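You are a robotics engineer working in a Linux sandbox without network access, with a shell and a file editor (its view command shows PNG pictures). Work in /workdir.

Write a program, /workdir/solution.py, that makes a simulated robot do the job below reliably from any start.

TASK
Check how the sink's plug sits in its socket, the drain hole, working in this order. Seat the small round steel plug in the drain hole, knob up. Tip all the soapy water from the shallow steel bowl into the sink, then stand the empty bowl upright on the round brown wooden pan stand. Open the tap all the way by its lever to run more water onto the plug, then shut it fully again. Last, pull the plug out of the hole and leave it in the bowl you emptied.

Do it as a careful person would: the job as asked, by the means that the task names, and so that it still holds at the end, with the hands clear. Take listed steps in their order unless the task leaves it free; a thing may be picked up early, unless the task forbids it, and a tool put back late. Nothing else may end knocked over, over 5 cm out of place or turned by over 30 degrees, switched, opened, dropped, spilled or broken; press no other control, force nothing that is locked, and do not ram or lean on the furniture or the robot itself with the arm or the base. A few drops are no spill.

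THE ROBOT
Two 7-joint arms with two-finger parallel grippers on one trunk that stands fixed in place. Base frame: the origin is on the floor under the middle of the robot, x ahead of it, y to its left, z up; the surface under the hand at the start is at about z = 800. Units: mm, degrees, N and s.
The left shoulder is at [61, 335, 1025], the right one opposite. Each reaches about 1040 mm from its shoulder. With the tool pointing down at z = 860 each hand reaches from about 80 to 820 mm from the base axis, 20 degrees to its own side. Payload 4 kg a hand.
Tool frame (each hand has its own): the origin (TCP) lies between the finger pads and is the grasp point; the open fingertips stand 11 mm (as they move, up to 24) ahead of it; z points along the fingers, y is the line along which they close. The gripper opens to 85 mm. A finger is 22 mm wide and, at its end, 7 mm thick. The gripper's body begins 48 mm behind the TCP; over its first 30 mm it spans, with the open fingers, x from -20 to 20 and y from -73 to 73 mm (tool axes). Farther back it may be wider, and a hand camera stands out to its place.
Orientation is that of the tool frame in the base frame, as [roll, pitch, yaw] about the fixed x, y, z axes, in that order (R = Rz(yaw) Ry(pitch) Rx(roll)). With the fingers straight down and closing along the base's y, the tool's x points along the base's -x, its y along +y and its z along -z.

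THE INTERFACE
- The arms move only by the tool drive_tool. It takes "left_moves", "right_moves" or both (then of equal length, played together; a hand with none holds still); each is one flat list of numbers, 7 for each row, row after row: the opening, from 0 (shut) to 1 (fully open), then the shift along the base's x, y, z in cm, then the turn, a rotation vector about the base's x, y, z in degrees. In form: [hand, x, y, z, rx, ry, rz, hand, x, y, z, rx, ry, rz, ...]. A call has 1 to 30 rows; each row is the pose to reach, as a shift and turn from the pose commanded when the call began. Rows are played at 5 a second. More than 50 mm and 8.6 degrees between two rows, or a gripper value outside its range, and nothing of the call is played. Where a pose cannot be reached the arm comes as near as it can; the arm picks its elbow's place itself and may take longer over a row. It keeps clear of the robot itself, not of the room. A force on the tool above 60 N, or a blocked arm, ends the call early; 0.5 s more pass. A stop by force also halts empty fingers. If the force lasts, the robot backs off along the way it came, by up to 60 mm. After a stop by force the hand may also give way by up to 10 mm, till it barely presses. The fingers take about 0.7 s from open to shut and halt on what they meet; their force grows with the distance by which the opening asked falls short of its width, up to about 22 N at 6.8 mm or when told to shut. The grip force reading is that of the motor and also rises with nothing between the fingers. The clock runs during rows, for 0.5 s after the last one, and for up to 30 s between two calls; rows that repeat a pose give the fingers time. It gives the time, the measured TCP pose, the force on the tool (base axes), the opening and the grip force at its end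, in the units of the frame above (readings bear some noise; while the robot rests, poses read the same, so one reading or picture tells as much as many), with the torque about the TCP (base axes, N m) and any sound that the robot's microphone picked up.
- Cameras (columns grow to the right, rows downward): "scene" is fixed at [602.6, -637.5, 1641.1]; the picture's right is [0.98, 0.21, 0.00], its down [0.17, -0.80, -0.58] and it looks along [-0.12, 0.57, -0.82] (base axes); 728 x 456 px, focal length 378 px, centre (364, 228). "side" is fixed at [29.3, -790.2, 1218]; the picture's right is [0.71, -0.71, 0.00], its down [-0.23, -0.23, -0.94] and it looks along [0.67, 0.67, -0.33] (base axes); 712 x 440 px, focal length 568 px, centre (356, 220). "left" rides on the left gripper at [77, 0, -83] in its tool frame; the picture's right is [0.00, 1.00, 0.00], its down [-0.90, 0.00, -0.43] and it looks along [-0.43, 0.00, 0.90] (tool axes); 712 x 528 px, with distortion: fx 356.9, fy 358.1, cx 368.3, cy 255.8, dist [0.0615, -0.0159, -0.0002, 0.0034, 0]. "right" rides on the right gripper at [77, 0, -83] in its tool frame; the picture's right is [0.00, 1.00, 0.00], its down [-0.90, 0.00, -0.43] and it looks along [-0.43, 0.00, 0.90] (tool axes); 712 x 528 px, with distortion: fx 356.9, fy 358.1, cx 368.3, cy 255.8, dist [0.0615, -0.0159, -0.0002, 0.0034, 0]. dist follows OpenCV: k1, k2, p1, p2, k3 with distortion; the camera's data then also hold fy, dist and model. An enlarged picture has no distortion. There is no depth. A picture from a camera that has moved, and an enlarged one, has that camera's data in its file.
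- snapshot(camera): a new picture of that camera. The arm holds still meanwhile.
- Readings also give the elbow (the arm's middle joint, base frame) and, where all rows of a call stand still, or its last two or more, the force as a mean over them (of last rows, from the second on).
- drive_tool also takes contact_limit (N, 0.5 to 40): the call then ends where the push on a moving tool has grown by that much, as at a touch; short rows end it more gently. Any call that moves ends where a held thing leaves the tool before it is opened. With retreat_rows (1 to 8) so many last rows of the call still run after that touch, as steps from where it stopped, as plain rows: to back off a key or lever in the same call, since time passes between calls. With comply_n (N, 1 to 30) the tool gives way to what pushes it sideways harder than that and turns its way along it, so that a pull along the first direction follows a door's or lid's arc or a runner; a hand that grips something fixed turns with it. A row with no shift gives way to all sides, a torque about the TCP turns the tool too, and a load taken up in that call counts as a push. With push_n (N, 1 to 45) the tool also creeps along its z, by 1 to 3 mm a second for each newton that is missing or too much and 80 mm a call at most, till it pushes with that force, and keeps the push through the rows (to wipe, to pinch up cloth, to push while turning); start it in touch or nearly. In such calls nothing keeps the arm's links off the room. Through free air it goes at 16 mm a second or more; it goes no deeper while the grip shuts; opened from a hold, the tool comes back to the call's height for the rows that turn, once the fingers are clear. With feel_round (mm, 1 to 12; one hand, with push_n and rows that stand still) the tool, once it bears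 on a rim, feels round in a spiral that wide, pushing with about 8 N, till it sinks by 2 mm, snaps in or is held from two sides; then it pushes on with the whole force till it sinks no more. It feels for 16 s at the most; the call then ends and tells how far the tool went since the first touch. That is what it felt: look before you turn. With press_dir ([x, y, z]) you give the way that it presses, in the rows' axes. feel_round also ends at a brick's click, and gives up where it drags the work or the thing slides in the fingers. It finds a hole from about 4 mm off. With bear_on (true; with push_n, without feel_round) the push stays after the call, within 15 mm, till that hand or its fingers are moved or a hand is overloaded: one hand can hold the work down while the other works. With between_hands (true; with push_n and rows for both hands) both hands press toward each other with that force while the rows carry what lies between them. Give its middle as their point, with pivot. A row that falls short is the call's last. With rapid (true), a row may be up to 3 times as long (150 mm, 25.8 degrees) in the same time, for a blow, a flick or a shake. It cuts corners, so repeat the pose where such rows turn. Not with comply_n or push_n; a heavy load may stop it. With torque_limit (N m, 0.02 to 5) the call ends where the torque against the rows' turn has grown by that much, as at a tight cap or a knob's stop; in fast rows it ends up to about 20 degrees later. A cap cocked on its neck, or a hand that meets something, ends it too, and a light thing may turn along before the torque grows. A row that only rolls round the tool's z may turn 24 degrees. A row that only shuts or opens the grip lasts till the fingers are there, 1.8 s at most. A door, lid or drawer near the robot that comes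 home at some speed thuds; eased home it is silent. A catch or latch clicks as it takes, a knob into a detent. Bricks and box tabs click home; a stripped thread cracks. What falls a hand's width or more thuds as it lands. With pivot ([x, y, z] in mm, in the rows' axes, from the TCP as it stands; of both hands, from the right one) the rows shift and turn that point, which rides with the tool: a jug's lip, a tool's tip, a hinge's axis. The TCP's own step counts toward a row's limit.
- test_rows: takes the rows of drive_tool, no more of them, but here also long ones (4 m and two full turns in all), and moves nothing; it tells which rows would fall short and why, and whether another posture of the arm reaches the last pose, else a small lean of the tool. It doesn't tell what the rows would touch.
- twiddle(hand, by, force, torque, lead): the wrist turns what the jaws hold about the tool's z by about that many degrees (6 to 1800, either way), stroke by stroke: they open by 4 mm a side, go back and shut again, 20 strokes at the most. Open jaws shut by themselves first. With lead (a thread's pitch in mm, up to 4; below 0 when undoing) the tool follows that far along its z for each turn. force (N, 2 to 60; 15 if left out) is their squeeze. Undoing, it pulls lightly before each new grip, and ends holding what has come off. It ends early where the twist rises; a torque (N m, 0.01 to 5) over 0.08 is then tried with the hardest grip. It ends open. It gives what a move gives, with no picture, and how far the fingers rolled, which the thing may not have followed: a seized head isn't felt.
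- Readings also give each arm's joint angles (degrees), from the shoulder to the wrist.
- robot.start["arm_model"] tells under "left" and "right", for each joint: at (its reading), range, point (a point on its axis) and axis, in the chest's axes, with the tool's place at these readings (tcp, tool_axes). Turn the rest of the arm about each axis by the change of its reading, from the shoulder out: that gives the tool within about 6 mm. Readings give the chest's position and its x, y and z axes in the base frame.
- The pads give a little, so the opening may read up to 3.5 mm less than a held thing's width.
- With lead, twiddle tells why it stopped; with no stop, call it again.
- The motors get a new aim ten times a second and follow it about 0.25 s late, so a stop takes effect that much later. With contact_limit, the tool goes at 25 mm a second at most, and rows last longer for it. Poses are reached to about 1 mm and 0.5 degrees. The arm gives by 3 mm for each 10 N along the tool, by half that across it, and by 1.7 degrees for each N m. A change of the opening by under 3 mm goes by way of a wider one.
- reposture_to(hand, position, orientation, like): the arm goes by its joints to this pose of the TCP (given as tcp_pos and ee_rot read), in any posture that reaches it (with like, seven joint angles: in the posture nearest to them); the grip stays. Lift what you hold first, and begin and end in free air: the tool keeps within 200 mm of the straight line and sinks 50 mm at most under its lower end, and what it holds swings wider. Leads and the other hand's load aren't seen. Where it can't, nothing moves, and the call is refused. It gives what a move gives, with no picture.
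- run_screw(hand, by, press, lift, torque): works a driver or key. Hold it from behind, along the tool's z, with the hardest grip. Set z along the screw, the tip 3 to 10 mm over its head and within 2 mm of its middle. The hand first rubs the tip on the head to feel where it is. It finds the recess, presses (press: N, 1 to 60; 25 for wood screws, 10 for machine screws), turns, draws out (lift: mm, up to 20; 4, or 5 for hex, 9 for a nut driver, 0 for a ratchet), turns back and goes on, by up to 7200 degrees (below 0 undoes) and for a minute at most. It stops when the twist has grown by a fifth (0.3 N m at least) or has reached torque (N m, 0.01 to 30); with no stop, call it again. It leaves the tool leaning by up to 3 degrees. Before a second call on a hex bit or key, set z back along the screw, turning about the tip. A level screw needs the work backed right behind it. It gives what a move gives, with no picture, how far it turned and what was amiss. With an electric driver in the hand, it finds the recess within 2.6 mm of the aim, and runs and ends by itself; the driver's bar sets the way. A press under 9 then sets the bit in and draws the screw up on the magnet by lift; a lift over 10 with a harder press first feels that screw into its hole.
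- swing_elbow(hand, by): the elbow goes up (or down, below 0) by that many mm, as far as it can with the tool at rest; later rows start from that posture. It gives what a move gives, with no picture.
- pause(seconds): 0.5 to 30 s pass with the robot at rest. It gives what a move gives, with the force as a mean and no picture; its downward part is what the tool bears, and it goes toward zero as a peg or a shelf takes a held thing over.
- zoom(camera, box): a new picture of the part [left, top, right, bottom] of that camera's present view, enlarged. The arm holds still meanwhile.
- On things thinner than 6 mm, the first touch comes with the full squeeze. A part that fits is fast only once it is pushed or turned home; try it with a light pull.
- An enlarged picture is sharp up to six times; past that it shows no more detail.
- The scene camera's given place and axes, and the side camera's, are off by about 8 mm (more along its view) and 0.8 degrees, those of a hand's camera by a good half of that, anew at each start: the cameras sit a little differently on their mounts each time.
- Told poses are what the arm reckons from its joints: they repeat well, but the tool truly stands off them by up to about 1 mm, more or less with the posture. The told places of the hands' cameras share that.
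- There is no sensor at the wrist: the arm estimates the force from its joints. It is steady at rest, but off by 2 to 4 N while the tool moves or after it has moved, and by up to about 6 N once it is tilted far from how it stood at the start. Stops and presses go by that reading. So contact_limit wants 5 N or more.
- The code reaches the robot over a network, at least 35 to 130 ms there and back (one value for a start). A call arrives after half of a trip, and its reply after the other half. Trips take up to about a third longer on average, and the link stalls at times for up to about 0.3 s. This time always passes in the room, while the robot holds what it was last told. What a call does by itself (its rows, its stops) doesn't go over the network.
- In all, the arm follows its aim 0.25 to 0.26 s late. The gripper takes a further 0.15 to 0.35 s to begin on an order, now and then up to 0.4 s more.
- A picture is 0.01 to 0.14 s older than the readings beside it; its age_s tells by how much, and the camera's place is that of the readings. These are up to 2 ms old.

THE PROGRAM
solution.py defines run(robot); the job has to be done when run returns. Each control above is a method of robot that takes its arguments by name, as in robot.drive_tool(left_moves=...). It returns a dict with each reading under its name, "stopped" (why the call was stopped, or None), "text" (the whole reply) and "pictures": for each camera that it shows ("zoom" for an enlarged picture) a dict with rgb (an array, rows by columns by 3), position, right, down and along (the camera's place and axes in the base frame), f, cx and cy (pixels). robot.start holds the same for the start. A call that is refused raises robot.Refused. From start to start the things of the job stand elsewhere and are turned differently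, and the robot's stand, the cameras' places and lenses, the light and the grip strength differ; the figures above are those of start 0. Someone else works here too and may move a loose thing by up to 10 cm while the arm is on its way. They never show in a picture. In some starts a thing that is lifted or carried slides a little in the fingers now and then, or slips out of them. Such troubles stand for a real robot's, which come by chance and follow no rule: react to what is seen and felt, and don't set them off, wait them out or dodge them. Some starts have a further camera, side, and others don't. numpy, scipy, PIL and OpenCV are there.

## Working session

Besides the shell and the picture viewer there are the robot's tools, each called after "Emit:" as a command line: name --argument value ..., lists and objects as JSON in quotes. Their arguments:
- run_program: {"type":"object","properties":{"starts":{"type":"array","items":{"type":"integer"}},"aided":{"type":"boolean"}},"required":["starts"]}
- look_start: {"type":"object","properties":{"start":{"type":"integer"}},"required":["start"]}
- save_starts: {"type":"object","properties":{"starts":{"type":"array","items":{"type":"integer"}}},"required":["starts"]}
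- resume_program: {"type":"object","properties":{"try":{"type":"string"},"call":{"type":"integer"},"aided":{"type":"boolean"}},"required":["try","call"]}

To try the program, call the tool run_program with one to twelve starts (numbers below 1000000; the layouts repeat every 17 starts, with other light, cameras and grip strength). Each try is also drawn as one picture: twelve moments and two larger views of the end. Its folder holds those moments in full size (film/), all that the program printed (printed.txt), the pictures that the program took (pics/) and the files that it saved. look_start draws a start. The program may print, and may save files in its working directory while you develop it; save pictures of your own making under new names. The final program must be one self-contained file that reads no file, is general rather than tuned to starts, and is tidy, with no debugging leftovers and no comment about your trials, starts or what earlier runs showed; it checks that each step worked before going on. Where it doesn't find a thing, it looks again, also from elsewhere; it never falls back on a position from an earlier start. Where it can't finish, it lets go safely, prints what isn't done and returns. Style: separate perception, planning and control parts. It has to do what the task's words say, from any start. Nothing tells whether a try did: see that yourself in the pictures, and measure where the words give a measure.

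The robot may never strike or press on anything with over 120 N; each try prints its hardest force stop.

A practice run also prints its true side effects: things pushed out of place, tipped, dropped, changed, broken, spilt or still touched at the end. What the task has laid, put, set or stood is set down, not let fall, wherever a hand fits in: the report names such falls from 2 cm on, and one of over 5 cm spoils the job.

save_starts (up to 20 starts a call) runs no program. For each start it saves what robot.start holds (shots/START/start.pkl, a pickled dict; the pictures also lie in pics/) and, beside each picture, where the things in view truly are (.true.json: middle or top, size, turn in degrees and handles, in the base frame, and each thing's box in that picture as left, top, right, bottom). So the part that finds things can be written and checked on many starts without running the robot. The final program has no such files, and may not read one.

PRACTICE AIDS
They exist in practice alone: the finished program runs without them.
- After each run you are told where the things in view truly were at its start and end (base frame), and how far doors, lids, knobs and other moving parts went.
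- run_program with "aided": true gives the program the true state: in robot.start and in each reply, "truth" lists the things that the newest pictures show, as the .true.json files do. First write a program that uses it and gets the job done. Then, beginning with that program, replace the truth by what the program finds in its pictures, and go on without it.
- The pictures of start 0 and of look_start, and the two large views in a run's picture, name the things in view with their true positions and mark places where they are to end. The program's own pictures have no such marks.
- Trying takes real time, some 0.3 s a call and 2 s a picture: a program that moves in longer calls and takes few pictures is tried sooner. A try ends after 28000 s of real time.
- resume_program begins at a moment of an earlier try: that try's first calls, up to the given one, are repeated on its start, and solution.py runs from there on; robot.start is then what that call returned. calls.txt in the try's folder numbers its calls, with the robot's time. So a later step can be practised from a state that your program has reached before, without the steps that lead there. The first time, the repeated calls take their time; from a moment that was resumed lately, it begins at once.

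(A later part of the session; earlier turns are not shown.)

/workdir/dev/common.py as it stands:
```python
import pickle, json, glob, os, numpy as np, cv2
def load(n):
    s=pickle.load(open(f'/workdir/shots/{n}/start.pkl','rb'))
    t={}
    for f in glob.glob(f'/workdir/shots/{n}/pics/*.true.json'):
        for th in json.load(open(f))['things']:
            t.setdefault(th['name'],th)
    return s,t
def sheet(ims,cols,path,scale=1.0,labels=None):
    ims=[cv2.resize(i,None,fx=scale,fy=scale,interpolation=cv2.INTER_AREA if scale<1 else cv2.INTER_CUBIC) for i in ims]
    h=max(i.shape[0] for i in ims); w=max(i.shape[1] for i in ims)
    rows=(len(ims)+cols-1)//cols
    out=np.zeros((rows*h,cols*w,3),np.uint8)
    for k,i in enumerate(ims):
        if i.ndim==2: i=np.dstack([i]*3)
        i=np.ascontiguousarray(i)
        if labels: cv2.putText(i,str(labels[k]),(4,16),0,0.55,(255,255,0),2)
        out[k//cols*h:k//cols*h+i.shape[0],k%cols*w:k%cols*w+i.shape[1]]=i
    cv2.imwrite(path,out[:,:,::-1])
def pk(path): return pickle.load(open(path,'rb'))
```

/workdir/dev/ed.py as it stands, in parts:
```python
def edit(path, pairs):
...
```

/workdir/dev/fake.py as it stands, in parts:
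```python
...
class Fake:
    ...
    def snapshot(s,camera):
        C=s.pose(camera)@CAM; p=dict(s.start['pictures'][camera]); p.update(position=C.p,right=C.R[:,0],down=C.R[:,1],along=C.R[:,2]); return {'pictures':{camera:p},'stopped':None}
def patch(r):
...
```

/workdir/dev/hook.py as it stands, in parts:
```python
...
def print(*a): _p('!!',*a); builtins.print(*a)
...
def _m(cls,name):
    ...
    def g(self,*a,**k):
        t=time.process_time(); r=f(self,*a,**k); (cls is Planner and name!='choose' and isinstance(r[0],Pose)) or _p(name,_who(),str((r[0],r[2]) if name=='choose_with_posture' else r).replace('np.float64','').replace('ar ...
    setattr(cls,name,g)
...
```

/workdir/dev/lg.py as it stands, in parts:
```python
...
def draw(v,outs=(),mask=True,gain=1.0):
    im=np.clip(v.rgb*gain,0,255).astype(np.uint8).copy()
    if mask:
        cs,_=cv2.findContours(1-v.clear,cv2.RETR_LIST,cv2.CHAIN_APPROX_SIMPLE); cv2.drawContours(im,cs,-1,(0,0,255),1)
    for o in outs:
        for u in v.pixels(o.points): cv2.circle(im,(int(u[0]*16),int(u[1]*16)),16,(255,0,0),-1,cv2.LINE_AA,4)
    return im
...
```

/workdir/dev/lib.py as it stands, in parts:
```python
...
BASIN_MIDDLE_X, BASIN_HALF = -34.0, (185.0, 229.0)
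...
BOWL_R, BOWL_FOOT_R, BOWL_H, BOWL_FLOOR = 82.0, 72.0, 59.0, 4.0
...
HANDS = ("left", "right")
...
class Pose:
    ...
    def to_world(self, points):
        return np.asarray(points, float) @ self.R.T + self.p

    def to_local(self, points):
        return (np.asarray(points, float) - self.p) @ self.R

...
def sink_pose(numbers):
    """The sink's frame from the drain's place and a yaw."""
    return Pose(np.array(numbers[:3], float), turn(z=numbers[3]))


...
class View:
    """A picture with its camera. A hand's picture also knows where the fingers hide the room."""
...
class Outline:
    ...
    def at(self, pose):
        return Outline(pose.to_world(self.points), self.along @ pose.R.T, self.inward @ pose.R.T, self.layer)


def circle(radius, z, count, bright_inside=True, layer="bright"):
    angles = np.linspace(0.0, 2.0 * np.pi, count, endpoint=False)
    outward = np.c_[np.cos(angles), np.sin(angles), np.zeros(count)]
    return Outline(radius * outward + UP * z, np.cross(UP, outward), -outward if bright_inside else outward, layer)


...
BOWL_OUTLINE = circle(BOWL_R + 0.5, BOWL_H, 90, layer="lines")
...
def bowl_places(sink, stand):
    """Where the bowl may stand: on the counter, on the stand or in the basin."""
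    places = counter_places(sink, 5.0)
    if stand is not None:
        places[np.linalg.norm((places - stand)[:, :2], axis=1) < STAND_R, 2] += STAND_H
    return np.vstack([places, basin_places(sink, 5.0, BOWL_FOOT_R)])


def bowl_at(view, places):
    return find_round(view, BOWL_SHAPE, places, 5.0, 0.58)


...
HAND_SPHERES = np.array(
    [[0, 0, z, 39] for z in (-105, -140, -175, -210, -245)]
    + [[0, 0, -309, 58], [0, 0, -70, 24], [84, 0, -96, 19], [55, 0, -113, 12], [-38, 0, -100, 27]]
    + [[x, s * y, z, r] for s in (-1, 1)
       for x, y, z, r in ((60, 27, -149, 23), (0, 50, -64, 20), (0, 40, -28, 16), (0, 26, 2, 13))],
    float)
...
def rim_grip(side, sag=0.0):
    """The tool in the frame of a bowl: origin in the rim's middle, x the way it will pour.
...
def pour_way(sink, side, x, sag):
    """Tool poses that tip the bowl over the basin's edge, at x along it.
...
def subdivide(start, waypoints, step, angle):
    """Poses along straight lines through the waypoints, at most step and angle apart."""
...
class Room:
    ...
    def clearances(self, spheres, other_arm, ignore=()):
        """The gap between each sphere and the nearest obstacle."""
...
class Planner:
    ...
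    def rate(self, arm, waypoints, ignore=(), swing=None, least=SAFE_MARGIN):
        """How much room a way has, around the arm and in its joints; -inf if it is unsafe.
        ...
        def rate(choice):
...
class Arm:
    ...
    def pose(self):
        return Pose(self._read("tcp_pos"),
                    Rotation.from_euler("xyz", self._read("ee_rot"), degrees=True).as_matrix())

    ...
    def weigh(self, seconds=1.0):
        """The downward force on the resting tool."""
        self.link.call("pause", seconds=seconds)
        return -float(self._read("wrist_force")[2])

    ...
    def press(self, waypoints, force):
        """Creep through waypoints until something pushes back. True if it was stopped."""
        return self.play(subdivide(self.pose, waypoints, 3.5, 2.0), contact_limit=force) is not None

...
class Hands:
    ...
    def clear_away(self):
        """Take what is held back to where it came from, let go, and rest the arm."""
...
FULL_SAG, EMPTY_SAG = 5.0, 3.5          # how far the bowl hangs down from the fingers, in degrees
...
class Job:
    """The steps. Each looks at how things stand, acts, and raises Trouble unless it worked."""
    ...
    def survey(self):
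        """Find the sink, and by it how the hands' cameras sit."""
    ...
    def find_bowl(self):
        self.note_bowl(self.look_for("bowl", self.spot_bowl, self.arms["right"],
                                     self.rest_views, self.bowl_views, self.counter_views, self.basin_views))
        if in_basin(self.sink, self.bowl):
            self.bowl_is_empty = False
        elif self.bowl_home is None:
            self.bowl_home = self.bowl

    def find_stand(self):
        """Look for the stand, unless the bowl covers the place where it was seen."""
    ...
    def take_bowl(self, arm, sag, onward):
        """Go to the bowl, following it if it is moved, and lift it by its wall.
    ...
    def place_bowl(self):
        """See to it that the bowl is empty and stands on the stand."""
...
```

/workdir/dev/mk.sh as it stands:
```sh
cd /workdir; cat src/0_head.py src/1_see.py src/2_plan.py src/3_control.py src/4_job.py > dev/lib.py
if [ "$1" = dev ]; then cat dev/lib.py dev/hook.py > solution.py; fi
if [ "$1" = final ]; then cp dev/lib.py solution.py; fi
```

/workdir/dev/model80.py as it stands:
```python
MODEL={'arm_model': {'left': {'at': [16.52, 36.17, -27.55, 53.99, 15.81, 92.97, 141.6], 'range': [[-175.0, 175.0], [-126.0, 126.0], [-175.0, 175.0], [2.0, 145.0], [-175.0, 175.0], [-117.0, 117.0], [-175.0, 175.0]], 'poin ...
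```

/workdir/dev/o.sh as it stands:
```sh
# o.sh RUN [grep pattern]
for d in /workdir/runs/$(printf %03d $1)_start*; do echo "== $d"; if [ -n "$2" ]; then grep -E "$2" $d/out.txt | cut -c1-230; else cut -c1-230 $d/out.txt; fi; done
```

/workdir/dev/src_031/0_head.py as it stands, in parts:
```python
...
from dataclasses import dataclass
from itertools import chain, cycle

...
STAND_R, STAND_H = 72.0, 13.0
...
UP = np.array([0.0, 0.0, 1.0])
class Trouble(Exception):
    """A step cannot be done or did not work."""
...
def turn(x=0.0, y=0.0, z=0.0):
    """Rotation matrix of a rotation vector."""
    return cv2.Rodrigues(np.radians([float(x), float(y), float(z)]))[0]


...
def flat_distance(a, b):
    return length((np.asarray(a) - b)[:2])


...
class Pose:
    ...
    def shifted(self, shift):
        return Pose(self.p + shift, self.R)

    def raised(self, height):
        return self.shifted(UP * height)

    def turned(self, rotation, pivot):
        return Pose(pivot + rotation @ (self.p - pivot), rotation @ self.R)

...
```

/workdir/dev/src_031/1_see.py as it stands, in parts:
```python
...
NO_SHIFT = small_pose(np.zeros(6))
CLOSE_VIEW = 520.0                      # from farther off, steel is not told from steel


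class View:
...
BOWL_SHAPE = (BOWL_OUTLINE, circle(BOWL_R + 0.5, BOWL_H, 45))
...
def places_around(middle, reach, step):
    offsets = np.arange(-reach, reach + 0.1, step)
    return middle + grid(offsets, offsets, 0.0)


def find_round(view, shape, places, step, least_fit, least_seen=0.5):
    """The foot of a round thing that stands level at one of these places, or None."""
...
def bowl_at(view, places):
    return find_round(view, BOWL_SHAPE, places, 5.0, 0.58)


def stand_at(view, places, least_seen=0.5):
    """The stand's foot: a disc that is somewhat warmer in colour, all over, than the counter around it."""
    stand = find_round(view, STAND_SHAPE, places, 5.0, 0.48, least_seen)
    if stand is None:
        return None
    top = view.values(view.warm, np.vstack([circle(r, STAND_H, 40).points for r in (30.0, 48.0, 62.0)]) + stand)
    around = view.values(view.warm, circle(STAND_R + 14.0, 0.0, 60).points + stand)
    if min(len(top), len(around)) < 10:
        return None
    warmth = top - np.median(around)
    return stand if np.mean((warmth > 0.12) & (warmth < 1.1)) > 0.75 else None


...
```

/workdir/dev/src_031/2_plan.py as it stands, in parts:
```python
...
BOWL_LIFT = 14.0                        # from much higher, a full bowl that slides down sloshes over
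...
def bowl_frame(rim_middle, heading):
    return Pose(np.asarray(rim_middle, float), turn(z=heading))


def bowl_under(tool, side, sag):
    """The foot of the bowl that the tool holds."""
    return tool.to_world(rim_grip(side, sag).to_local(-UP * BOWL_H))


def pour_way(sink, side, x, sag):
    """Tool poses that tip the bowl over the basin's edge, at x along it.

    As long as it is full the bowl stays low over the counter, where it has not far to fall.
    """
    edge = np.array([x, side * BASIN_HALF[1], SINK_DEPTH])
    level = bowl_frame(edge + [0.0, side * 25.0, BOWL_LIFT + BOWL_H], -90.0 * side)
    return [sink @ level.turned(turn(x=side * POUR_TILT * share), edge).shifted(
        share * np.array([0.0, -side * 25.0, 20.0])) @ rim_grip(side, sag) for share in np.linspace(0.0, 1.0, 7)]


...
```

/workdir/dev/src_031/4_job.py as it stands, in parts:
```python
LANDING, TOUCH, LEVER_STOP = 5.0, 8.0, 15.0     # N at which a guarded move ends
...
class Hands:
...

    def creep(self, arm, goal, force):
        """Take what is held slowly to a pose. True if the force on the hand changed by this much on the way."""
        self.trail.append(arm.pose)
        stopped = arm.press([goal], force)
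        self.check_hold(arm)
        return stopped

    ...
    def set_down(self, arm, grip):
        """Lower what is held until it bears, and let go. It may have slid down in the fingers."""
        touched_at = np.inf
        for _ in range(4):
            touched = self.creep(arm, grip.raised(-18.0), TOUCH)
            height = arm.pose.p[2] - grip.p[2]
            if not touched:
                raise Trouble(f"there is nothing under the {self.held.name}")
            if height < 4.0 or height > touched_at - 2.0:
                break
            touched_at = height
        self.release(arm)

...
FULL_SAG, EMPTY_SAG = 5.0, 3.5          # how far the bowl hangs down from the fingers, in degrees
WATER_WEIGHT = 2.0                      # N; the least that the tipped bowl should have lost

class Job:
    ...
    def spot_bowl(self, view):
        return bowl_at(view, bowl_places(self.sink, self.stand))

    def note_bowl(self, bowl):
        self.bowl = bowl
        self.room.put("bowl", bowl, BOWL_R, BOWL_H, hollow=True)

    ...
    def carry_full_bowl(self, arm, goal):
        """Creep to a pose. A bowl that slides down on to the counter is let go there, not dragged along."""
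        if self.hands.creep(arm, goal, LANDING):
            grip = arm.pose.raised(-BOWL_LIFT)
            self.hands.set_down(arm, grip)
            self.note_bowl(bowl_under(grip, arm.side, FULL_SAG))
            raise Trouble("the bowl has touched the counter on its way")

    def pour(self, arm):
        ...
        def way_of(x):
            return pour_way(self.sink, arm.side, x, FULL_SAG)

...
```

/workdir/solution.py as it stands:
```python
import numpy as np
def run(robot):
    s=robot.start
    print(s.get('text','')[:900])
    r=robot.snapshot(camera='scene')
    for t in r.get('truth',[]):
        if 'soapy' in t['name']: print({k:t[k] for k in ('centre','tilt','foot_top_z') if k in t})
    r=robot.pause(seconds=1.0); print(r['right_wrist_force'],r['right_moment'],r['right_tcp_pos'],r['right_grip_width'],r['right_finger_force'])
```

```bash
cd /workdir/dev; cat lg.py; cat > t_st.py <<'E'
from common import *
for n in range(17):
    s,t=load(n)
    d=np.array(t['kitchen sink plug hole']['top'][:2]); st=np.array(t['wooden pan stand']['centre'][:2])-d; b=np.array(t['steel bowl of soapy water']['centre'][:2])-d
    print(n,d,'stand',st,'bowl',b,'apart %.0f'%np.linalg.norm(st-b),[round(float(np.linalg.norm(st-[x,-254]))) for x in (-20,-55,-70,-100,-130)])
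E
python t_st.py; ls ../runs/032_start110/pics/*.png | wc -l; cat ../runs/032_start110/pics/116_right.json; sed -n 1,200p fake.py
```

```text
import sys,pickle,numpy as np,cv2,glob
sys.path.insert(0,'/workdir')
from common import *
def log(run,start):
    L=pk(f'/workdir/runs/{run:03d}_start{start}/log.pkl')
    for t,P,o,T in L:
        for p in P.values():
            if 'png' in p and 'rgb' not in p: p['rgb']=cv2.imdecode(p['png'],1)
    return L
from lib import *
np.set_printoptions(precision=1,suppress=True,linewidth=200)
def P_(o,h): return Pose(np.array(o[h+'_tcp_pos']),Rotation.from_euler('xyz',o[h+'_ee_rot'],degrees=True).as_matrix())
def V(e,cam=None,mount=None):
    t,P,o,T=e; cam=cam or list(P)[0]
    v=View(P[cam],mount or NO_SHIFT,P_(o,cam),o[cam+'_grip_width']) if cam in('left','right') else View(P[cam])
    v.rgb=P[cam]['rgb']; v.cam=cam; v.tag=t; v.T=T; v.o=o; return v
def draw(v,outs=(),mask=True,gain=1.0):
    im=np.clip(v.rgb*gain,0,255).astype(np.uint8).copy()
    if mask:
        cs,_=cv2.findContours(1-v.clear,cv2.RETR_LIST,cv2.CHAIN_APPROX_SIMPLE); cv2.drawContours(im,cs,-1,(0,0,255),1)
    for o in outs:
        for u in v.pixels(o.points): cv2.circle(im,(int(u[0]*16),int(u[1]*16)),16,(255,0,0),-1,cv2.LINE_AA,4)
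    return im
RUNS=[(8,k) for k in (1,2,3,5,6,7,8,9)]+[(7,1),(7,4)]
0 [623.   0.] stand [ 116. -367.] bowl [-143. -390.] apart 260 [177, 205, 218, 244, 271]
1 [573.   0.] stand [ 111. -406.] bowl [-242. -368.] apart 355 [201, 225, 236, 260, 285]
2 [623.   0.] stand [ 202. -363.] bowl [ -95. -359.] apart 297 [247, 279, 293, 321, 349]
3 [723.   0.] stand [ -19. -412.] bowl [-237. -415.] apart 218 [158, 162, 166, 178, 193]
4 [723.   0.] stand [ 144. -385.] bowl [-114. -400.] apart 258 [210, 238, 251, 277, 304]
5 [573.   0.] stand [ 169. -361.] bowl [-221. -386.] apart 391 [217, 248, 262, 289, 318]
6 [673.   0.] stand [ 135. -373.] bowl [-223. -392.] apart 359 [195, 224, 237, 263, 290]
7 [623.   0.] stand [ 186. -424.] bowl [-143. -354.] apart 336 [267, 295, 307, 333, 359]
8 [673.   0.] stand [  -4. -348.] bowl [-233. -408.] apart 237 [95, 107, 115, 134, 157]
9 [623.   0.] stand [  56. -416.] bowl [-232. -397.] apart 289 [179, 196, 205, 225, 247]
10 [623.   0.] stand [  83. -400.] bowl [-156. -398.] apart 239 [179, 201, 211, 234, 258]
11 [573.   0.] stand [ 113. -397.] bowl [-184. -348.] apart 301 [195, 221, 232, 257, 282]
12 [623.   0.] stand [  59. -425.] bowl [-182. -362.] apart 249 [188, 206, 214, 233, 255]
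13 [623.   0.] stand [ 110. -393.] bowl [-157. -361.] apart 269 [190, 216, 227, 252, 277]
14 [723.   0.] stand [  20. -348.] bowl [-258. -361.] apart 278 [102, 120, 130, 152, 177]
15 [673.   0.] stand [   9. -381.] bowl [-235. -353.] apart 246 [130, 142, 150, 167, 188]
16 [623.   0.] stand [ 124. -354.] bowl [-212. -404.] apart 340 [175, 205, 218, 245, 273]
92
{"position": [515.9, -232.4, 1045.3], "right": [0.956, -0.2549, 0.1452], "down": [-0.2459, -0.9662, -0.0768], "along": [0.1598, 0.0377, -0.9864], "f": 356.9, "cx": 368.3, "cy": 255.8, "fy": 358.1, "dist": [0.0615, -0.0159, -0.0002, 0.0034, 0], "model": "radial", "age_s": 0.048}"""Kinematic stand-in for the robot: checks planning and job logic with perception replaced by the truth."""
import sys,time; sys.path.insert(0,'/workdir/dev')
import lib
from lib import *
from common import load
np.set_printoptions(precision=0,suppress=True,linewidth=200)
CAM=Pose(np.array([77.,0,-83]),np.array([[0,1,0],[-.9026,0,-.4305],[-.4305,0,.9026]]).T)
class Fake:
    class Refused(Exception): pass
    def __init__(s,n,rng,slip=0.0,move=0.0,**place):
        s.start,t=load(n); s.rng=rng; s.slip=slip; s.move=move; s.drain=np.array(t['kitchen sink plug hole']['top'],float); s.sink=Pose(s.drain,np.eye(3))
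        f=lambda k:np.array(t[k]['centre'][:2]+[800.]) if k in t else None
        s.at={'plug':f('plug'),'bowl':f('steel bowl of soapy water'),'stand':f('wooden pan stand'),'bottle':f('washing-up liquid')}
        if s.at['stand'] is None: s.at['stand']=np.array([s.drain[0]+150,-380,800.])
        if s.at['bottle'] is None: s.at['bottle']=np.array([s.drain[0]+130,400,800.])
        for k,v in place.items(): s.at[k]=s.drain+np.array(v,float)
        s.K={h:Kinematics(s.start,h) for h in HANDS}; s.q={h:np.array(s.start[h+'_joint angles']) for h in HANDS}; s.w={h:85. for h in HANDS}
        s.held=None; s.lever=0.; s.maxlever=0; s.water=4.; s.clock=0.; s.events=[]; s.calls=0; s.worst=''; s.stat={h:np.full(3,999.) for h in HANDS}; s.carried={'plug':0,'bowl':0}
    def pose(s,h): return s.K[h].forward(s.q[h])[0]
    def reply(s,stopped=None):
        s.calls+=1; o={'stopped':stopped,'text':'','clock':s.clock}
        for h in HANDS:
            P=s.pose(h); o|={h+'_tcp_pos':P.p,h+'_ee_rot':Rotation.from_matrix(P.R).as_euler('xyz',degrees=True),h+'_joint angles':s.q[h].copy(),h+'_grip_width':s.w[h],
              h+'_wrist_force':[0,0,-(s.water if s.held and s.held[:2]==(h,'bowl') else 0)]}
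        return o
    def support(s,name,p):
        if name=='plug' and flat_distance(p,s.at['bowl'])<45: return s.at['bowl'][2]+4
        if in_basin(s.sink,p): return 630.
        return 813. if flat_distance(p,s.at['stand'])<72 else 800.
    def drop(s,scatter=0):
        h,name,rel=s.held; s.held=None
        if name=='lever': return
        p=s.at[name]; fall=p[2]-s.support(name,p); p=p+np.r_[s.rng.normal(size=2)*scatter*fall,0]*1.0
        d=flat_distance(p,s.at['bowl'])
        if name=='plug' and 34<d<108: p=p+(p-s.at['bowl'])*[1,1,0]*((34 if d<80 else 108)/d-1)
        if in_basin(s.sink,p):
            r=40 if name=='plug' else 92; l=p-s.drain; l[0]=np.clip(l[0],-219+r,151-r); l[1]=np.clip(l[1],-229+r,229-r); p=l+s.drain
        p[2]=s.support(name,p); s.at[name]=p
        if scatter: s.events.append(f'slip {name} {fall:.0f} -> {p-s.drain}')
    def grip(s,h,w):
        P=s.pose(h)
        if s.held and s.held[0]==h:
            if w>25: s.drop(); s.w[h]=w
            return
        if w<1 and s.w[h]>25:
            if length(P.to_world(KNOB_IN_TOOL)-s.at['plug']-UP*KNOB_Z)<8: s.held=(h,'plug',Pose(P.to_local(s.at['plug']),P.R.T)); s.w[h]=20.5; return
            if abs(flat_distance(P.p,s.at['bowl'])-78)<10 and 10<P.p[2]-s.at['bowl'][2]<55: s.held=(h,'bowl',Pose(P.to_local(s.at['bowl']),P.R.T)); s.w[h]=5.5; return
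            if length(P.p-lever_grip(s.sink,30,s.lever).p)<12: s.held=(h,'lever',(P.R,s.lever)); s.w[h]=11.5; return
        s.w[h]=w
    def drive_tool(s,contact_limit=None,**kw):
        (k,rows),=kw.items(); h=k.split('_')[0]; P0=s.pose(h); last=P0
        for row in np.reshape(rows,(-1,7)):
            goal=Pose(P0.p+10*row[1:4],turn(*row[4:])@P0.R)
            if length(goal.p-last.p)>50 or length(turn_between(last.R,goal.R))>8.6: raise s.Refused('long row')
            last=goal; s.grip(h,row[0]*85); s.clock+=.2
            q=s.K[h].solve(s.q[h],goal,8)
            if q is None: s.events.append('unreachable row '+str([f.function for f in __import__('inspect').stack(0)[4:8]])+str(s.q[h])); return s.reply()
            s.q[h]=q; P=s.pose(h)
            e=s.K[h].forward(q)[1][3]; st=s.stat[h]; st[0]=min(st[0],abs(q[5])); st[1]=min(st[1],487-72-e[1]); st[2]=min(st[2],s.K[h].joint_room(q))
            if st[2]==s.K[h].joint_room(q)<8: s.worst=(h,[f.function for f in __import__('inspect').stack(0)[3:7]],q,P.p)
            if s.held and s.held[0]==h:
                name,rel=s.held[1:]
                if name=='lever':
                    a=rel[1]-turn_between(rel[0],P.R)[1]; s.lever=np.clip(a,0,40); s.maxlever=max(s.maxlever,s.lever)
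                    if contact_limit and (a>44 or a<-2.4): return s.reply('touch')
                    continue
                B=P@rel; s.at[name]=B.p; s.carried[name]+=.2
                if name=='bowl' and B.R[2,2]<0.1: s.water=0.
                if contact_limit and B.p[2]<s.support(name,B.p)+(0 if name=='plug' else 4): return s.reply('touch')
                if B.R[2,2]>.9 and not contact_limit and s.rng.random()<s.slip*.2 and B.p[2]>s.support(name,B.p)+8: s.drop(.25); s.w[h]=0.; return s.reply('left the tool')
        s.clock+=.5; return s.reply()
    def reposture_to(s,hand,position,orientation,like):
        q=s.K[hand].solve(np.array(like),Pose(np.array(position),Rotation.from_euler('xyz',orientation,degrees=True).as_matrix()),10)
        if q is None: raise s.Refused('unreachable')
        if abs(q[1])<2.5:
            d=s.rng.uniform(-35,35); q=s.K[hand].solve(q+[d,0,d,0,0,0,0],s.K[hand].forward(q)[0],10)
        s.q[hand]=q; s.clock+=2
        if s.rng.random()<s.move:
            name=s.rng.choice(['plug','bowl','stand']); p=s.at[name]
            for _ in range(30):
                a=s.rng.uniform(0,6.3); n=p+s.rng.uniform(40,100)*np.array([np.cos(a),np.sin(a),0]); l=n-s.drain; R={'plug':34,'bowl':82,'stand':72,'bottle':40}
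                if p[2]==800 and not (name=='stand' and flat_distance(p,s.at['bowl'])<50) and -335+R[name]<l[0]<273-R[name] and 240+R[name]*.8<abs(l[1])<487-R[name] and all(flat_distance(n,v)>R[name]+R[k] for k,v in s.at.items() if k!=name):
                    s.at[name]=n; s.events.append(f'moved {name} {l}'); s.move=0; break
        return s.reply()
    def pause(s,seconds): s.clock+=seconds; return s.reply()
    def snapshot(s,camera):
        C=s.pose(camera)@CAM; p=dict(s.start['pictures'][camera]); p.update(position=C.p,right=C.R[:,0],down=C.R[:,1],along=C.R[:,2]); return {'pictures':{camera:p},'stopped':None}
def patch(r):
    def vis(v,name,rad,z,share=.55): return not(r.held and r.held[1]==name) and v.shows(v.pixels(circle(rad,z,24).points+r.at[name])).mean()>share
    N=lambda name:r.at[name]+np.r_[r.rng.normal(size=2)*.5,0]
    inb=lambda:in_basin(r.sink,r.at['plug']); inbowl=lambda:flat_distance(r.at['plug'],r.at['bowl'])<45
    lib.rough_sink=lambda views:r.drain.copy(); lib.survey_sink=lambda *a:(r.sink,{h:NO_SHIFT for h in HANDS})
    lib.plug_on_counter=lambda v,s,b:N('plug') if vis(v,'plug',33,5) and not inb() and not inbowl() else None
    lib.plug_in_basin=lambda v,s:N('plug') if vis(v,'plug',33,5) and inb() and length(v.camera.p-r.at['plug'])<520 else None
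    lib.plug_on_drain=lambda v,s:N('plug') if vis(v,'plug',27,5) and flat_distance(r.at['plug'],r.drain)<25 else None
    lib.plug_in_bowl=lambda v,b:N('plug') if vis(v,'plug',33,5) and inbowl() else None
    lib.drain_state=lambda v,s:'open' if flat_distance(r.at['plug'],r.drain)>25 else 'covered'
    lib.drain_middle=lambda v,s:r.drain
    lib.bowl_at=lambda v,places:N('bowl') if vis(v,'bowl',82,59,.45) and np.min(np.linalg.norm(places-r.at['bowl'],axis=1))<16 else None
    lib.stand_at=lambda v,s:N('stand') if vis(v,'stand',72,6) and flat_distance(r.at['stand'],r.at['bowl'])>100 else None
    lib.stand_beside_bowl=lambda v,s,b:N('stand') if 30<flat_distance(r.at['stand'],r.at['bowl'])<160 else None
    lib.bottle_on_counter=lambda v,s:N('bottle') if vis(v,'bottle',30,0,.3) else None
    lib.stream_fit=lambda v,s:.5*(r.lever>3)
def go(n,seed=0,verbose=False,**kw):
    r=Fake(n,np.random.default_rng(seed),**kw); patch(r); lib.print=lambda *a:None if 'slipped' in a[0] or (r.events and r.events[-1][-20:]==a[0][-20:]) else r.events.append(a[0].replace('Trouble in the step ','')[:9]+'..'+a[0][-45:] if a[0][0]!='T' or 'step' in a[0] else a[0]); t=time.process_time(); lib.run(r)
    ok=flat_distance(r.at['bowl'],r.at['stand'])<25 and flat_distance(r.at['plug'],r.at['bowl'])<45 and r.water==0 and r.maxlever==40 and r.lever==0 and not r.held
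    print(n,seed,'OK ' if ok else 'BAD',f"t{r.clock:.0f} cpu{time.process_time()-t:.0f} carry {r.carried['plug']:.0f}/{r.carried['bowl']:.0f} q6/wall/lim {r.stat['left']} {r.stat['right'][[0,2]]}",' | '.join(e for e in r.events if e!='The job is done.') +(str(r.worst) if verbose>1 else '') if verbose or not ok else [sum('slip ' in e for e in r.events)]+[e for e in r.events if '..' in e],flush=True); return ok
if __name__=='__main__':
    from multiprocessing import Pool
    import functools
    def one(a): return go(a[0],a[1],**kw)
    kw=eval(sys.argv[2]) if len(sys.argv)>2 else {}
    cases=[c if isinstance(c,tuple) else (c,0) for c in eval(sys.argv[1])]
    with Pool(2) as p: res=p.map(one,cases,1)
    print(sum(res),'of',len(res))
```

```bash
cd /workdir/dev; cat > t_pp.py <<'E'
from fake import *
for n in (1,0,8,14):
    r=Fake(n,np.random.default_rng(0)); patch(r); job=Job(r); job.survey(); arm=job.arms['right']; job.find_bowl(); job.find_stand()
    job.take_bowl(arm,FULL_SAG,lambda _:pour_way(job.sink,-1,-55.,FULL_SAG))
    out=[]
    for x in (-20,-55,-70,-85,-100,-110,-120,-130,-140):
        way=pour_way(job.sink,-1,x,FULL_SAG)
        # gap of the hand alone
        g=min(job.room.clearances(np.c_[p.to_world(HAND_SPHERES[:,:3]),HAND_SPHERES[:,3]],np.array([[0,0,5000.,1]])).min() for p in subdivide(way[0],way[1:],10,3))
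        # gap of the bowl to the basin
        rim=np.vstack([circle(BOWL_R+1,0,60).points,circle(BOWL_FOOT_R,-BOWL_H,60).points])
        def gap(p):
            pts=job.sink.to_local(p.to_world(rim_grip(-1,FULL_SAG).to_local(rim)))
            out=np.abs(pts[:,:2]-[BASIN_MIDDLE_X,0])-(np.array(BASIN_HALF)-50); d=50-np.linalg.norm(np.maximum(out,0),axis=1); up=pts[:,2]-172
            return np.where(d>0,np.hypot(d,np.maximum(up,0)),up).min()
        gb=[gap(p) for p in subdivide(way[0],way[1:],10,3)]
        out.append((x,round(job.hands.planner.rate(arm,way),0),round(g),round(min(gb)),round(gb[-1])))
    print(n,r.drain[0],out)
E
OMP_NUM_THREADS=1 python t_pp.py | sed 's/np.float64//g'
cat > t_lean.py <<'E'
from lg import *
import json
def pics(run,start):
    out=[]
    for f in sorted(glob.glob(f'/workdir/runs/{run:03d}_start{start}/pics/*.json')):
        if 'true' in f or '/000' in f: continue
        p=json.load(open(f)); p['rgb']=cv2.imread(f[:-4]+'png')[:,:,::-1]; out.append((f.split('/')[-1][:-5],p))
    return out
if __name__=='__main__':
    sink=sink_pose([673,0,630,0]); stand=np.array([669.,-348,800]); ims=[];lab=[]
    for name,p in pics(32,110):
        if 'right' in name and 105<int(name[:3])<160:
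            v=View(p); v.rgb=p['rgb']; b=bowl_at(v,bowl_places(sink,stand)); print(name,v.camera.p,b)
            ims.append(draw(v,[] if b is None else [BOWL_OUTLINE.at(Pose(b,np.eye(3)))],False,1.5)); lab.append(name)
    sheet(ims[:9],3,'../view/a.png',.6,lab)
E
python t_lean.py
```

```text
1 573.0 [(-20, 53.0, 31, 12, 31), (-55, 43.0, 15, 12, 31), (-70, 38.0, 11, 12, 31), (-85, -inf, 1, 12, 31), (-100, -inf, -14, 12, 31), (-110, -inf, -27, 12, 30), (-120, -inf, -27, 12, 21), (-130, -inf, -27, 11, 11), (-140, -inf, -27, 3, 3)]
0 623.0 [(-20, 60.0, 31, 12, 31), (-55, 44.0, 15, 12, 31), (-70, 39.0, 11, 12, 31), (-85, -inf, 1, 12, 31), (-100, -inf, -14, 12, 31), (-110, -inf, -27, 12, 30), (-120, -inf, -27, 12, 21), (-130, -inf, -27, 11, 11), (-140, -inf, -27, 3, 3)]
8 673.0 [(-20, 55.0, 31, 12, 31), (-55, 44.0, 15, 12, 31), (-70, 39.0, 11, 12, 31), (-85, -inf, 1, 12, 31), (-100, -inf, -14, 12, 31), (-110, -inf, -27, 12, 30), (-120, -inf, -27, 12, 21), (-130, -inf, -27, 11, 11), (-140, -inf, -27, 3, 3)]
14 723.0 [(-20, 55.0, 31, 12, 31), (-55, 43.0, 15, 12, 31), (-70, 39.0, 11, 12, 31), (-85, -inf, 1, 12, 31), (-100, -inf, -14, 12, 31), (-110, -inf, -27, 12, 30), (-120, -inf, -27, 12, 21), (-130, -inf, -27, 11, 11), (-140, -inf, -27, 3, 3)]
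107_right [ 606.  -290.5 1239.7] [ 600.  -274.6  800. ]
108_right [ 606.  -290.5 1239.7] [ 600.1 -274.4  800. ]
116_right [ 515.9 -232.4 1045.3] None
119_right [ 516.9 -232.  1142.1] None
122_right [ 523.8 -237.6 1045.6] None
124_right [ 526.3 -238.6 1141.6] None
128_right [ 522.  -240.8 1045.8] None
130_right [ 524.  -240.1 1141.5] None
133_right [ 523.4 -238.8 1045.6] None
136_right [ 523.3 -240.9 1141.9] None
144_right [ 605.9 -291.2 1239.6] [ 599.4 -274.7  800. ]
145_right [ 605.9 -291.2 1239.6] [ 599.4 -274.7  800. ]
153_right [ 515.8 -232.2 1045.3] None
155_right [ 516.1 -233.  1142. ] None
158_right [ 525.  -237.7 1046.1] None
```

View /workdir/view/a.png

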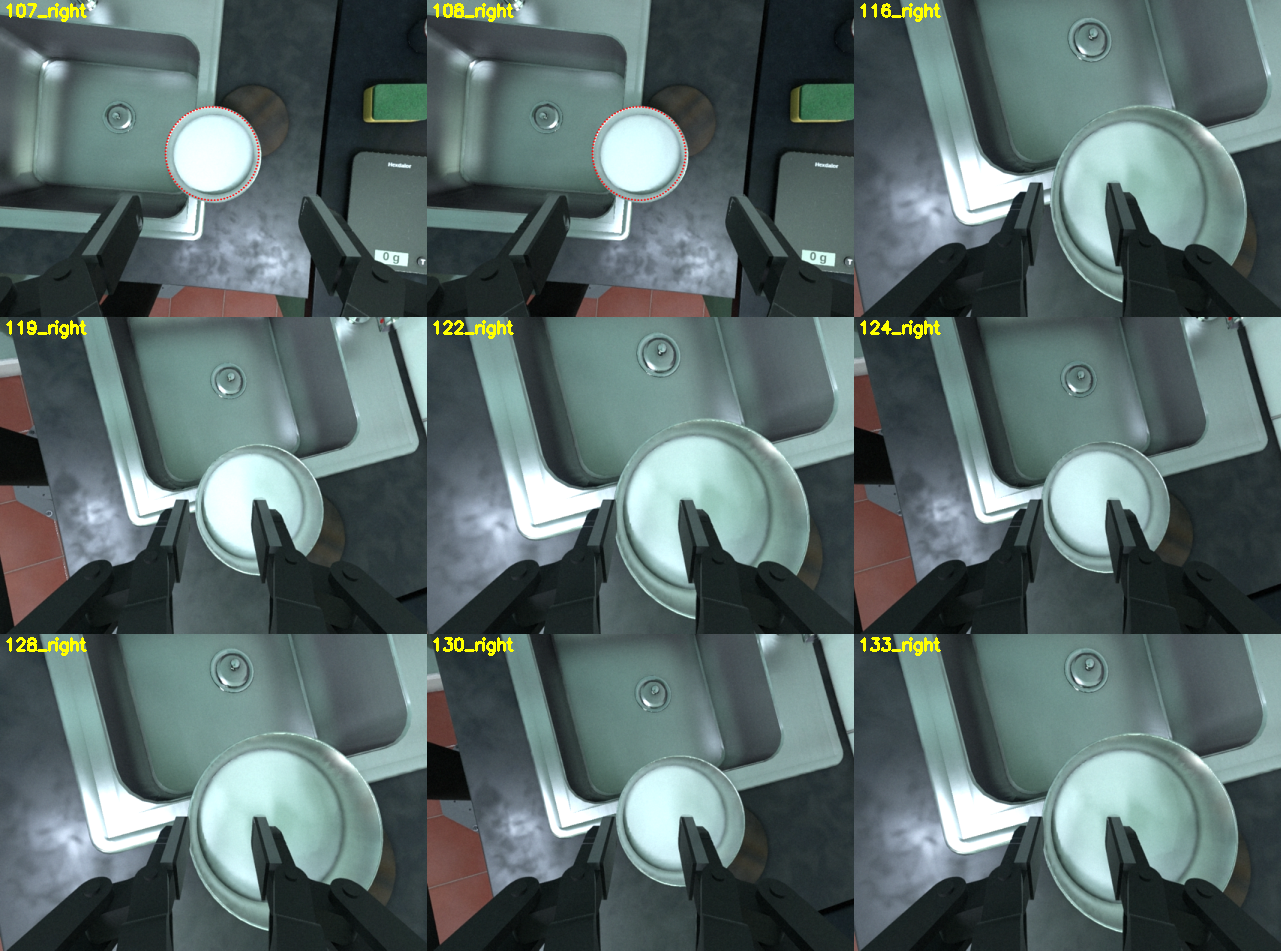

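```bash
cd /workdir; for d in runs/02[5-9]_start80 runs/030_start80; do echo == $d; cut -c1-220 $d/printed.txt; done; sh dev/o.sh 31 'weigh' | awk '/==/{printf "\n%s ",$2} /weigh/{printf "%s ",$NF}'
```

```text
== runs/025_start80
{'right_tcp_pos': [527.4, -255.8, 863.4], 'right_ee_rot': [165.3, -29.2, 97.1], 'right_wrist_force': [0.7, 1.1, -7.0], 'right_moment': [0.09, 0.31, -0.02], 'right_grip_width': 5.7, 'right_finger_force': 43.4, 'right_join
scene {'name': 'steel bowl of soapy water', 'centre': [607.0, -249.0, 834.0], 'size': [164.0, 164.0, 59.0], 'yaw': 17.0, 'tilt': 3, 'foot_top_z': [800.0, 867.0]}
side {'name': 'steel bowl of soapy water', 'centre': [607.0, -249.0, 834.0], 'size': [164.0, 164.0, 59.0], 'yaw': 17.0, 'tilt': 3, 'foot_top_z': [800.0, 867.0]}
left {'name': 'steel bowl of soapy water', 'centre': [607.0, -250.0, 834.0], 'size': [164.0, 164.0, 59.0], 'yaw': 17.0, 'tilt': 3, 'foot_top_z': [800.0, 867.0]}
right {'name': 'steel bowl of soapy water', 'centre': [607.0, -250.0, 834.0], 'size': [164.0, 164.0, 59.0], 'yaw': 17.0, 'tilt': 3, 'foot_top_z': [800.0, 867.0]}
== runs/026_start80
{'right_tcp_pos': [361.7, -365.2, 854.4], 'right_ee_rot': [165.1, -29.2, 97.2], 'right_wrist_force': [0.1, 1.5, -7.6], 'right_moment': [0.0, 0.24, -0.02], 'right_grip_width': 5.7, 'right_finger_force': 43.5, 'right_joint
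scene {'name': 'steel bowl of soapy water', 'centre': [437.0, -365.0, 848.0], 'size': [164.0, 164.0, 59.0], 'yaw': 7.0, 'tilt': 2, 'foot_top_z': [814.0, 881.0]}
side {'name': 'steel bowl of soapy water', 'centre': [437.0, -365.0, 848.0], 'size': [164.0, 164.0, 59.0], 'yaw': 7.0, 'tilt': 2, 'foot_top_z': [814.0, 881.0]}
left {'name': 'steel bowl of soapy water', 'centre': [437.0, -365.0, 848.0], 'size': [164.0, 164.0, 59.0], 'yaw': 7.0, 'tilt': 2, 'foot_top_z': [814.0, 881.0]}
right {'name': 'steel bowl of soapy water', 'centre': [437.0, -365.0, 848.0], 'size': [164.0, 164.0, 59.0], 'yaw': 7.0, 'tilt': 2, 'foot_top_z': [814.0, 881.0]}
== runs/027_start80
None
7 [510.0, -315.0, 833.0] 4 [797.0, 869.0] tcp [ 431.3 -323.7  858.9] 8.4
== runs/028_start80
begin [437.0, -365.0, 848.0] 2 [814.0, 881.0] tcp [ 361.7 -365.2  854.4] 5.7 [ 0.1  1.5 -7.6] [ 0.   0.2 -0. ]
None
end [606.0, -252.0, 832.0] 1 [802.0, 863.0] tcp [ 526.8 -255.9  861.7] 5.7 [ 0.2  0.3 -0.5] [-0.2  0.1 -0.1]
== runs/029_start80
None
end [612.0, -260.0, 832.0] 0 [802.0, 862.0] tcp [ 528.4 -255.4  883.3] 3.2 [-2.5 -1.4  5. ] [ 0.  -0.3 -0.1]
== runs/030_start80
stopped in row 20 (right hand): the force on the tool changed by as much as was asked; the commanded pose now lies on the row's line, as far along as the tool got [ 0.8  1.  -2.2]
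stop 150.2 [516.0, -309.0, 832.0] 3 [798.0, 867.0] tcp [ 438.  -314.5  854.5] 4.3 [ 1.3  0.7 -2.9] [ 0.2  0.1 -0.1]
stopped in row 14 (right hand): the force on the tool changed by as much as was asked; the commanded pose now lies on the row's line, as far along as the tool got [ 2.3  1.6 -1.2]
stop 154.9 [564.0, -278.0, 834.0] 3 [799.0, 869.0] tcp [ 485.7 -283.1  855.8] 4.3 [0.9 0.9 2.2] [-0.1  0.1 -0.1]
end 157.6 [564.0, -278.0, 834.0] 3 [799.0, 869.0] tcp [ 485.7 -283.1  855.8] 4.3 [0.9 0.8 2. ] [-0.1  0.1 -0.1]

/workdir/runs/031_start80 6.9 1.3 4.0 
/workdir/runs/031_start84 2.6 0.2 -0.1 
/workdir/runs/031_start85 6.0 1.1 1.6 
/workdir/runs/031_start86 6.5 2.8 1.4 
/workdir/runs/031_start87 5.1 0.6 1.7 
/workdir/runs/031_start88 6.3 4.7 2.2 
/workdir/runs/031_start89 7.6 -0.5 3.8 
/workdir/runs/031_start90 5.2 -0.9 0.5 
/workdir/runs/031_start91 5.7 2.9 1.0 
/workdir/runs/031_start92 6.2 1.8 2.0 
```

```bash
cd /workdir/dev
python - <<'E'
from ed import edit
edit('0_head.py',[("from itertools import chain, cycle","from itertools import chain, cycle, product")])
edit('1_see.py',[('''def stand_at(view, places, least_seen=0.5):''','''def bowl_leaning_on(view, stand):
    """For a bowl with one side on the stand, the place on the counter under its rim's middle; else None."""
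    for distance, heading in product((125.0, 90.0), np.arange(0.0, 360.0, 30.0)):
        away, slope = turn(z=heading)[:, 0], STAND_H / distance
        lean = NO_SHIFT.turned(turn(*np.degrees(slope * np.cross(UP, away))), UP * BOWL_H).raised(slope * BOWL_FOOT_R)
        bowl = find_round(view, [outline.at(lean) for outline in BOWL_SHAPE],
                          places_around(stand + distance * away, 25.0, 5.0), 5.0, BOWL_FIT)
        if bowl is not None:
            return bowl
    return None


def stand_at(view, places, least_seen=0.5):'''),
("return find_round(view, BOWL_SHAPE, places, 5.0, 0.58)","return find_round(view, BOWL_SHAPE, places, 5.0, BOWL_FIT)"),
("CLOSE_VIEW = 520.0                      # from farther off, steel is not told from steel\n",
 "CLOSE_VIEW = 520.0                      # from farther off, steel is not told from steel\nBOWL_FIT = 0.58                         # how well the bowl's shape has to fit a picture\n")])
edit('2_plan.py',[('''def pour_way(sink, side, x, sag):''','''def low_lift(foot, stand):
    """How high over the counter the full bowl is held at a place: just clear of it, and of the stand."""
    gap = flat_distance(foot, stand) - BOWL_FOOT_R - STAND_R
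    return BOWL_LIFT + STAND_H * float(np.clip((35.0 - gap) / 25.0, 0.0, 1.0))


def low_way(start, goal, stand, side, sag):
    """Tool poses that carry the full bowl to a goal, rising only where the stand is in its way."""
    poses = subdivide(start, [goal], 14.0, 8.0)
    feet = [bowl_under(pose, side, sag) for pose in poses]
    return [pose.raised(stand[2] + low_lift(foot, stand) - foot[2]) for pose, foot in zip(poses, feet)]


def pour_way(sink, stand, side, x, sag):'''),
('''    level = bowl_frame(edge + [0.0, side * 25.0, BOWL_LIFT + BOWL_H], -90.0 * side)
''','''    place = edge + [0.0, side * 25.0, 0.0]
    level = bowl_frame(place + UP * (low_lift(sink.to_world(place), stand) + BOWL_H), -90.0 * side)
''')])
edit('4_job.py',[('''    def creep(self, arm, goal, force):
        """Take what is held slowly to a pose. True if the force on the hand changed by this much on the way."""
        self.trail.append(arm.pose)
        stopped = arm.press([goal], force)
''','''    def creep(self, arm, waypoints, force):
        """Take what is held slowly along a way. True if it ended early, at this change of the force on the hand."""
        self.trail.append(arm.pose)
        stopped = arm.press(waypoints, force)
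'''),
("self.creep(arm, grip.raised(-18.0), TOUCH)","self.creep(arm, [grip.raised(-18.0)], TOUCH)"),
('''WATER_WEIGHT = 2.0 ''','''HANGING_WEIGHT = 3.5                    # N; a full bowl that weighs less on the hand rests on something
WATER_WEIGHT = 2.0 '''),
('''        return bowl_at(view, bowl_places(self.sink, self.stand))
''','''        bowl = bowl_at(view, bowl_places(self.sink, self.stand))
        return bowl_leaning_on(view, self.stand) if bowl is None and self.stand is not None else bowl
'''),
('''        if self.hands.creep(arm, goal, LANDING):
            grip = arm.pose.raised(-BOWL_LIFT)
            self.hands.set_down(arm, grip)
            self.note_bowl(bowl_under(grip, arm.side, FULL_SAG))
            raise Trouble("the bowl has touched the counter on its way")
''','''        for _ in range(6):
            if not self.hands.creep(arm, low_way(arm.pose, goal, self.stand, arm.side, FULL_SAG), LANDING):
                return
            if arm.weigh() < HANGING_WEIGHT:
                break
        foot = bowl_under(arm.pose, arm.side, FULL_SAG)
        drop = UP * (self.stand[2] - foot[2])
        self.hands.set_down(arm, arm.pose.shifted(drop))
        self.note_bowl(foot + drop)
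        raise Trouble("the bowl no longer hangs free")
'''),
("return pour_way(self.sink, arm.side, x, FULL_SAG)","return pour_way(self.sink, self.stand, arm.side, x, FULL_SAG)")])
E
cd ..; sh dev/mk.sh; python dev/lint.py; cd dev; cat > t_lean2.py <<'E'
from t_lean import *
import time
sink=sink_pose([673,0,630,0]); stand=np.array([669.,-348,800])
for name,p in pics(32,110):
    if 'right' in name and 105<int(name[:3])<200:
        v=View(p); t=time.process_time(); b=bowl_leaning_on(v,stand); print(name,v.camera.p,b,round(time.process_time()-t,1))
E
OMP_NUM_THREADS=1 python t_lean2.py; head -c 600 model80.py
```

```text
107_right [ 606.  -290.5 1239.7] [ 598.3 -272.2  800. ] 0.4
108_right [ 606.  -290.5 1239.7] [ 598.3 -272.2  800. ] 0.4
116_right [ 515.9 -232.4 1045.3] None 2.0
119_right [ 516.9 -232.  1142.1] [ 596.  -276.4  800. ] 1.4
122_right [ 523.8 -237.6 1045.6] None 2.0
124_right [ 526.3 -238.6 1141.6] [ 595.7 -276.5  800. ] 1.4
128_right [ 522.  -240.8 1045.8] None 2.0
130_right [ 524.  -240.1 1141.5] [ 595.3 -276.1  800. ] 1.4
133_right [ 523.4 -238.8 1045.6] None 2.1
136_right [ 523.3 -240.9 1141.9] [ 595.6 -276.3  800. ] 1.4
144_right [ 605.9 -291.2 1239.6] [ 598.3 -272.2  800. ] 0.4
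145_right [ 605.9 -291.2 1239.6] [ 598.2 -272.2  800. ] 0.4
153_right [ 515.8 -232.2 1045.3] None 2.0
155_right [ 516.1 -233.  1142. ] [ 596.  -276.4  800. ] 1.3
158_right [ 525.  -237.7 1046.1] None 1.9
161_right [ 524.4 -238.5 1141. ] [ 595.4 -276.3  800. ] 1.3
164_right [ 521.4 -241.7 1046.2] [ 595.7 -276.4  800. ] 1.3
166_right [ 523.5 -242.  1141.2] [ 595.6 -276.7  800. ] 1.3
170_right [ 522.4 -240.2 1045.9] [ 596.2 -275.9  800. ] 1.3
172_right [ 522.  -242.2 1141.2] [ 595.7 -276.3  800. ] 1.3
180_right [ 605.8 -290.5 1239.9] [ 598.2 -272.2  800. ] 0.4
181_right [ 605.8 -290.5 1239.9] [ 598.3 -272.2  800. ] 0.4
189_right [ 515.8 -233.2 1045.4] None 1.9
191_right [ 516.8 -231.5 1141.9] [ 595.5 -276.   800. ] 1.3
194_right [ 525.5 -237.9 1045.8] None 1.9
196_right [ 524.7 -238.2 1140.8] [ 595.6 -276.3  800. ] 1.3
MODEL={'arm_model': {'left': {'at': [16.52, 36.17, -27.55, 53.99, 15.81, 92.97, 141.6], 'range': [[-175.0, 175.0], [-126.0, 126.0], [-175.0, 175.0], [2.0, 145.0], [-175.0, 175.0], [-117.0, 117.0], [-175.0, 175.0]], 'point': [[60.0, 330.0, -128.4], [61.5, 335.2, 0.0], [182.4, 306.0, 169.8], [297.5, 265.9, 341.4], [456.5, 131.6, 353.9], [539.2, 65.5, 359.3], [538.9, 65.3, 191.9]], 'axis': [[0.0, 0.0, -1.0], [0.2843, 0.9587, 0.0], [0.5658, -0.1678, 0.8073], [0.61, 0.7439, -0.2729], [0.7814, -0.6219, 0.0514], [0.6228, 0.7824, -0.0008], [-0.0008, -0.0004, -1.0]], 'slides': [False, False, False, Fal
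```

```bash
cd /workdir; cat > dev/e40.py <<'E'

_run0=_run
def _run(robot):
    robot.start.update({k:v for k,v in MODEL.items() if k not in robot.start})
    robot.start['pictures']={h:robot.snapshot(camera=h)['pictures'][h] for h in HANDS}
    job=Job(robot); job.survey(); job.stand=job.sink.to_world([-4.,-348,170])
    for k in range(3):
        try: job.place_bowl(); break
        except Trouble as t: print(t); job.hands.clear_away()
E
cat > dev/mk_model.py <<'E'
from common import *
import sys
s,t=load(int(sys.argv[1])); print('MODEL='+repr({k:s[k] for k in ('arm_model',)}))
E
sh dev/mk.sh dev; (cd dev; python mk_model.py 8) >> solution.py; cat dev/e40.py >> solution.py; grep -c chest dev/model80.py
```

```text
1
```

Emit:
resume_program --try "032_start110" --call 82 --aided true

```text
start 110: the program ran to its end; ended at 288 s after 57 calls; force stops 0; side effects: none; picture: runs/039_start110/film.png
truly, at the start (base frame, mm): plug middle [364.0, 405.0, 813.0], turned 159.0 degrees; kitchen sink plug hole top [673.0, 0.0, 630.0], turned -90.0 degrees; steel bowl of soapy water middle [440.0, -408.0, 829.0], turned -113.0 degrees; sink bowl middle [644.0, 0.0, 642.0], turned -90.0 degrees; wooden pan stand middle [669.0, -348.0, 807.0], turned -41.0 degrees; tap lever middle [878.0, -60.0, 872.0], turned to 0.0 degrees (shut 0.0, open 40.0); kitchen scale middle [520.0, -630.0, 809.0], turned -90.0 degrees; tap spout middle [800.0, 0.0, 1072.0], turned to 0.0 degrees (shut 0.0, open 60.0)
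truly, at the end (base frame, mm): plug middle [674.0, -1.0, 643.0], turned 72.0 degrees; kitchen sink plug hole top [673.0, 0.0, 630.0], turned -90.0 degrees; steel bowl of soapy water middle [672.0, -348.0, 842.0], turned -174.0 degrees; sink bowl middle [644.0, 0.0, 642.0], turned -90.0 degrees; wooden pan stand middle [669.0, -348.0, 806.0], turned -41.0 degrees; tap lever middle [878.0, -60.0, 872.0], turned to 0.0 degrees (shut 0.0, open 40.0); washing-up liquid middle [752.0, 390.0, 912.0], turned -90.0 degrees; tap spout middle [800.0, 0.0, 1072.0], turned to 0.0 degrees (shut 0.0, open 60.0)
truly, parts that move: tap lever turns from 0 (shut) to 40 (open) degrees: 0 at the start, 0 to 0 on the way, 0 at the end; tap spout turns from 0 (shut) to 60 (open) degrees: 0 at the start, 0 to 0 on the way, 0 at the end; kitchen scale tare button slides from 0 (shut) to 2 (open) mm: -0 at the start, -0 to -0 on the way, -0 at the end
```

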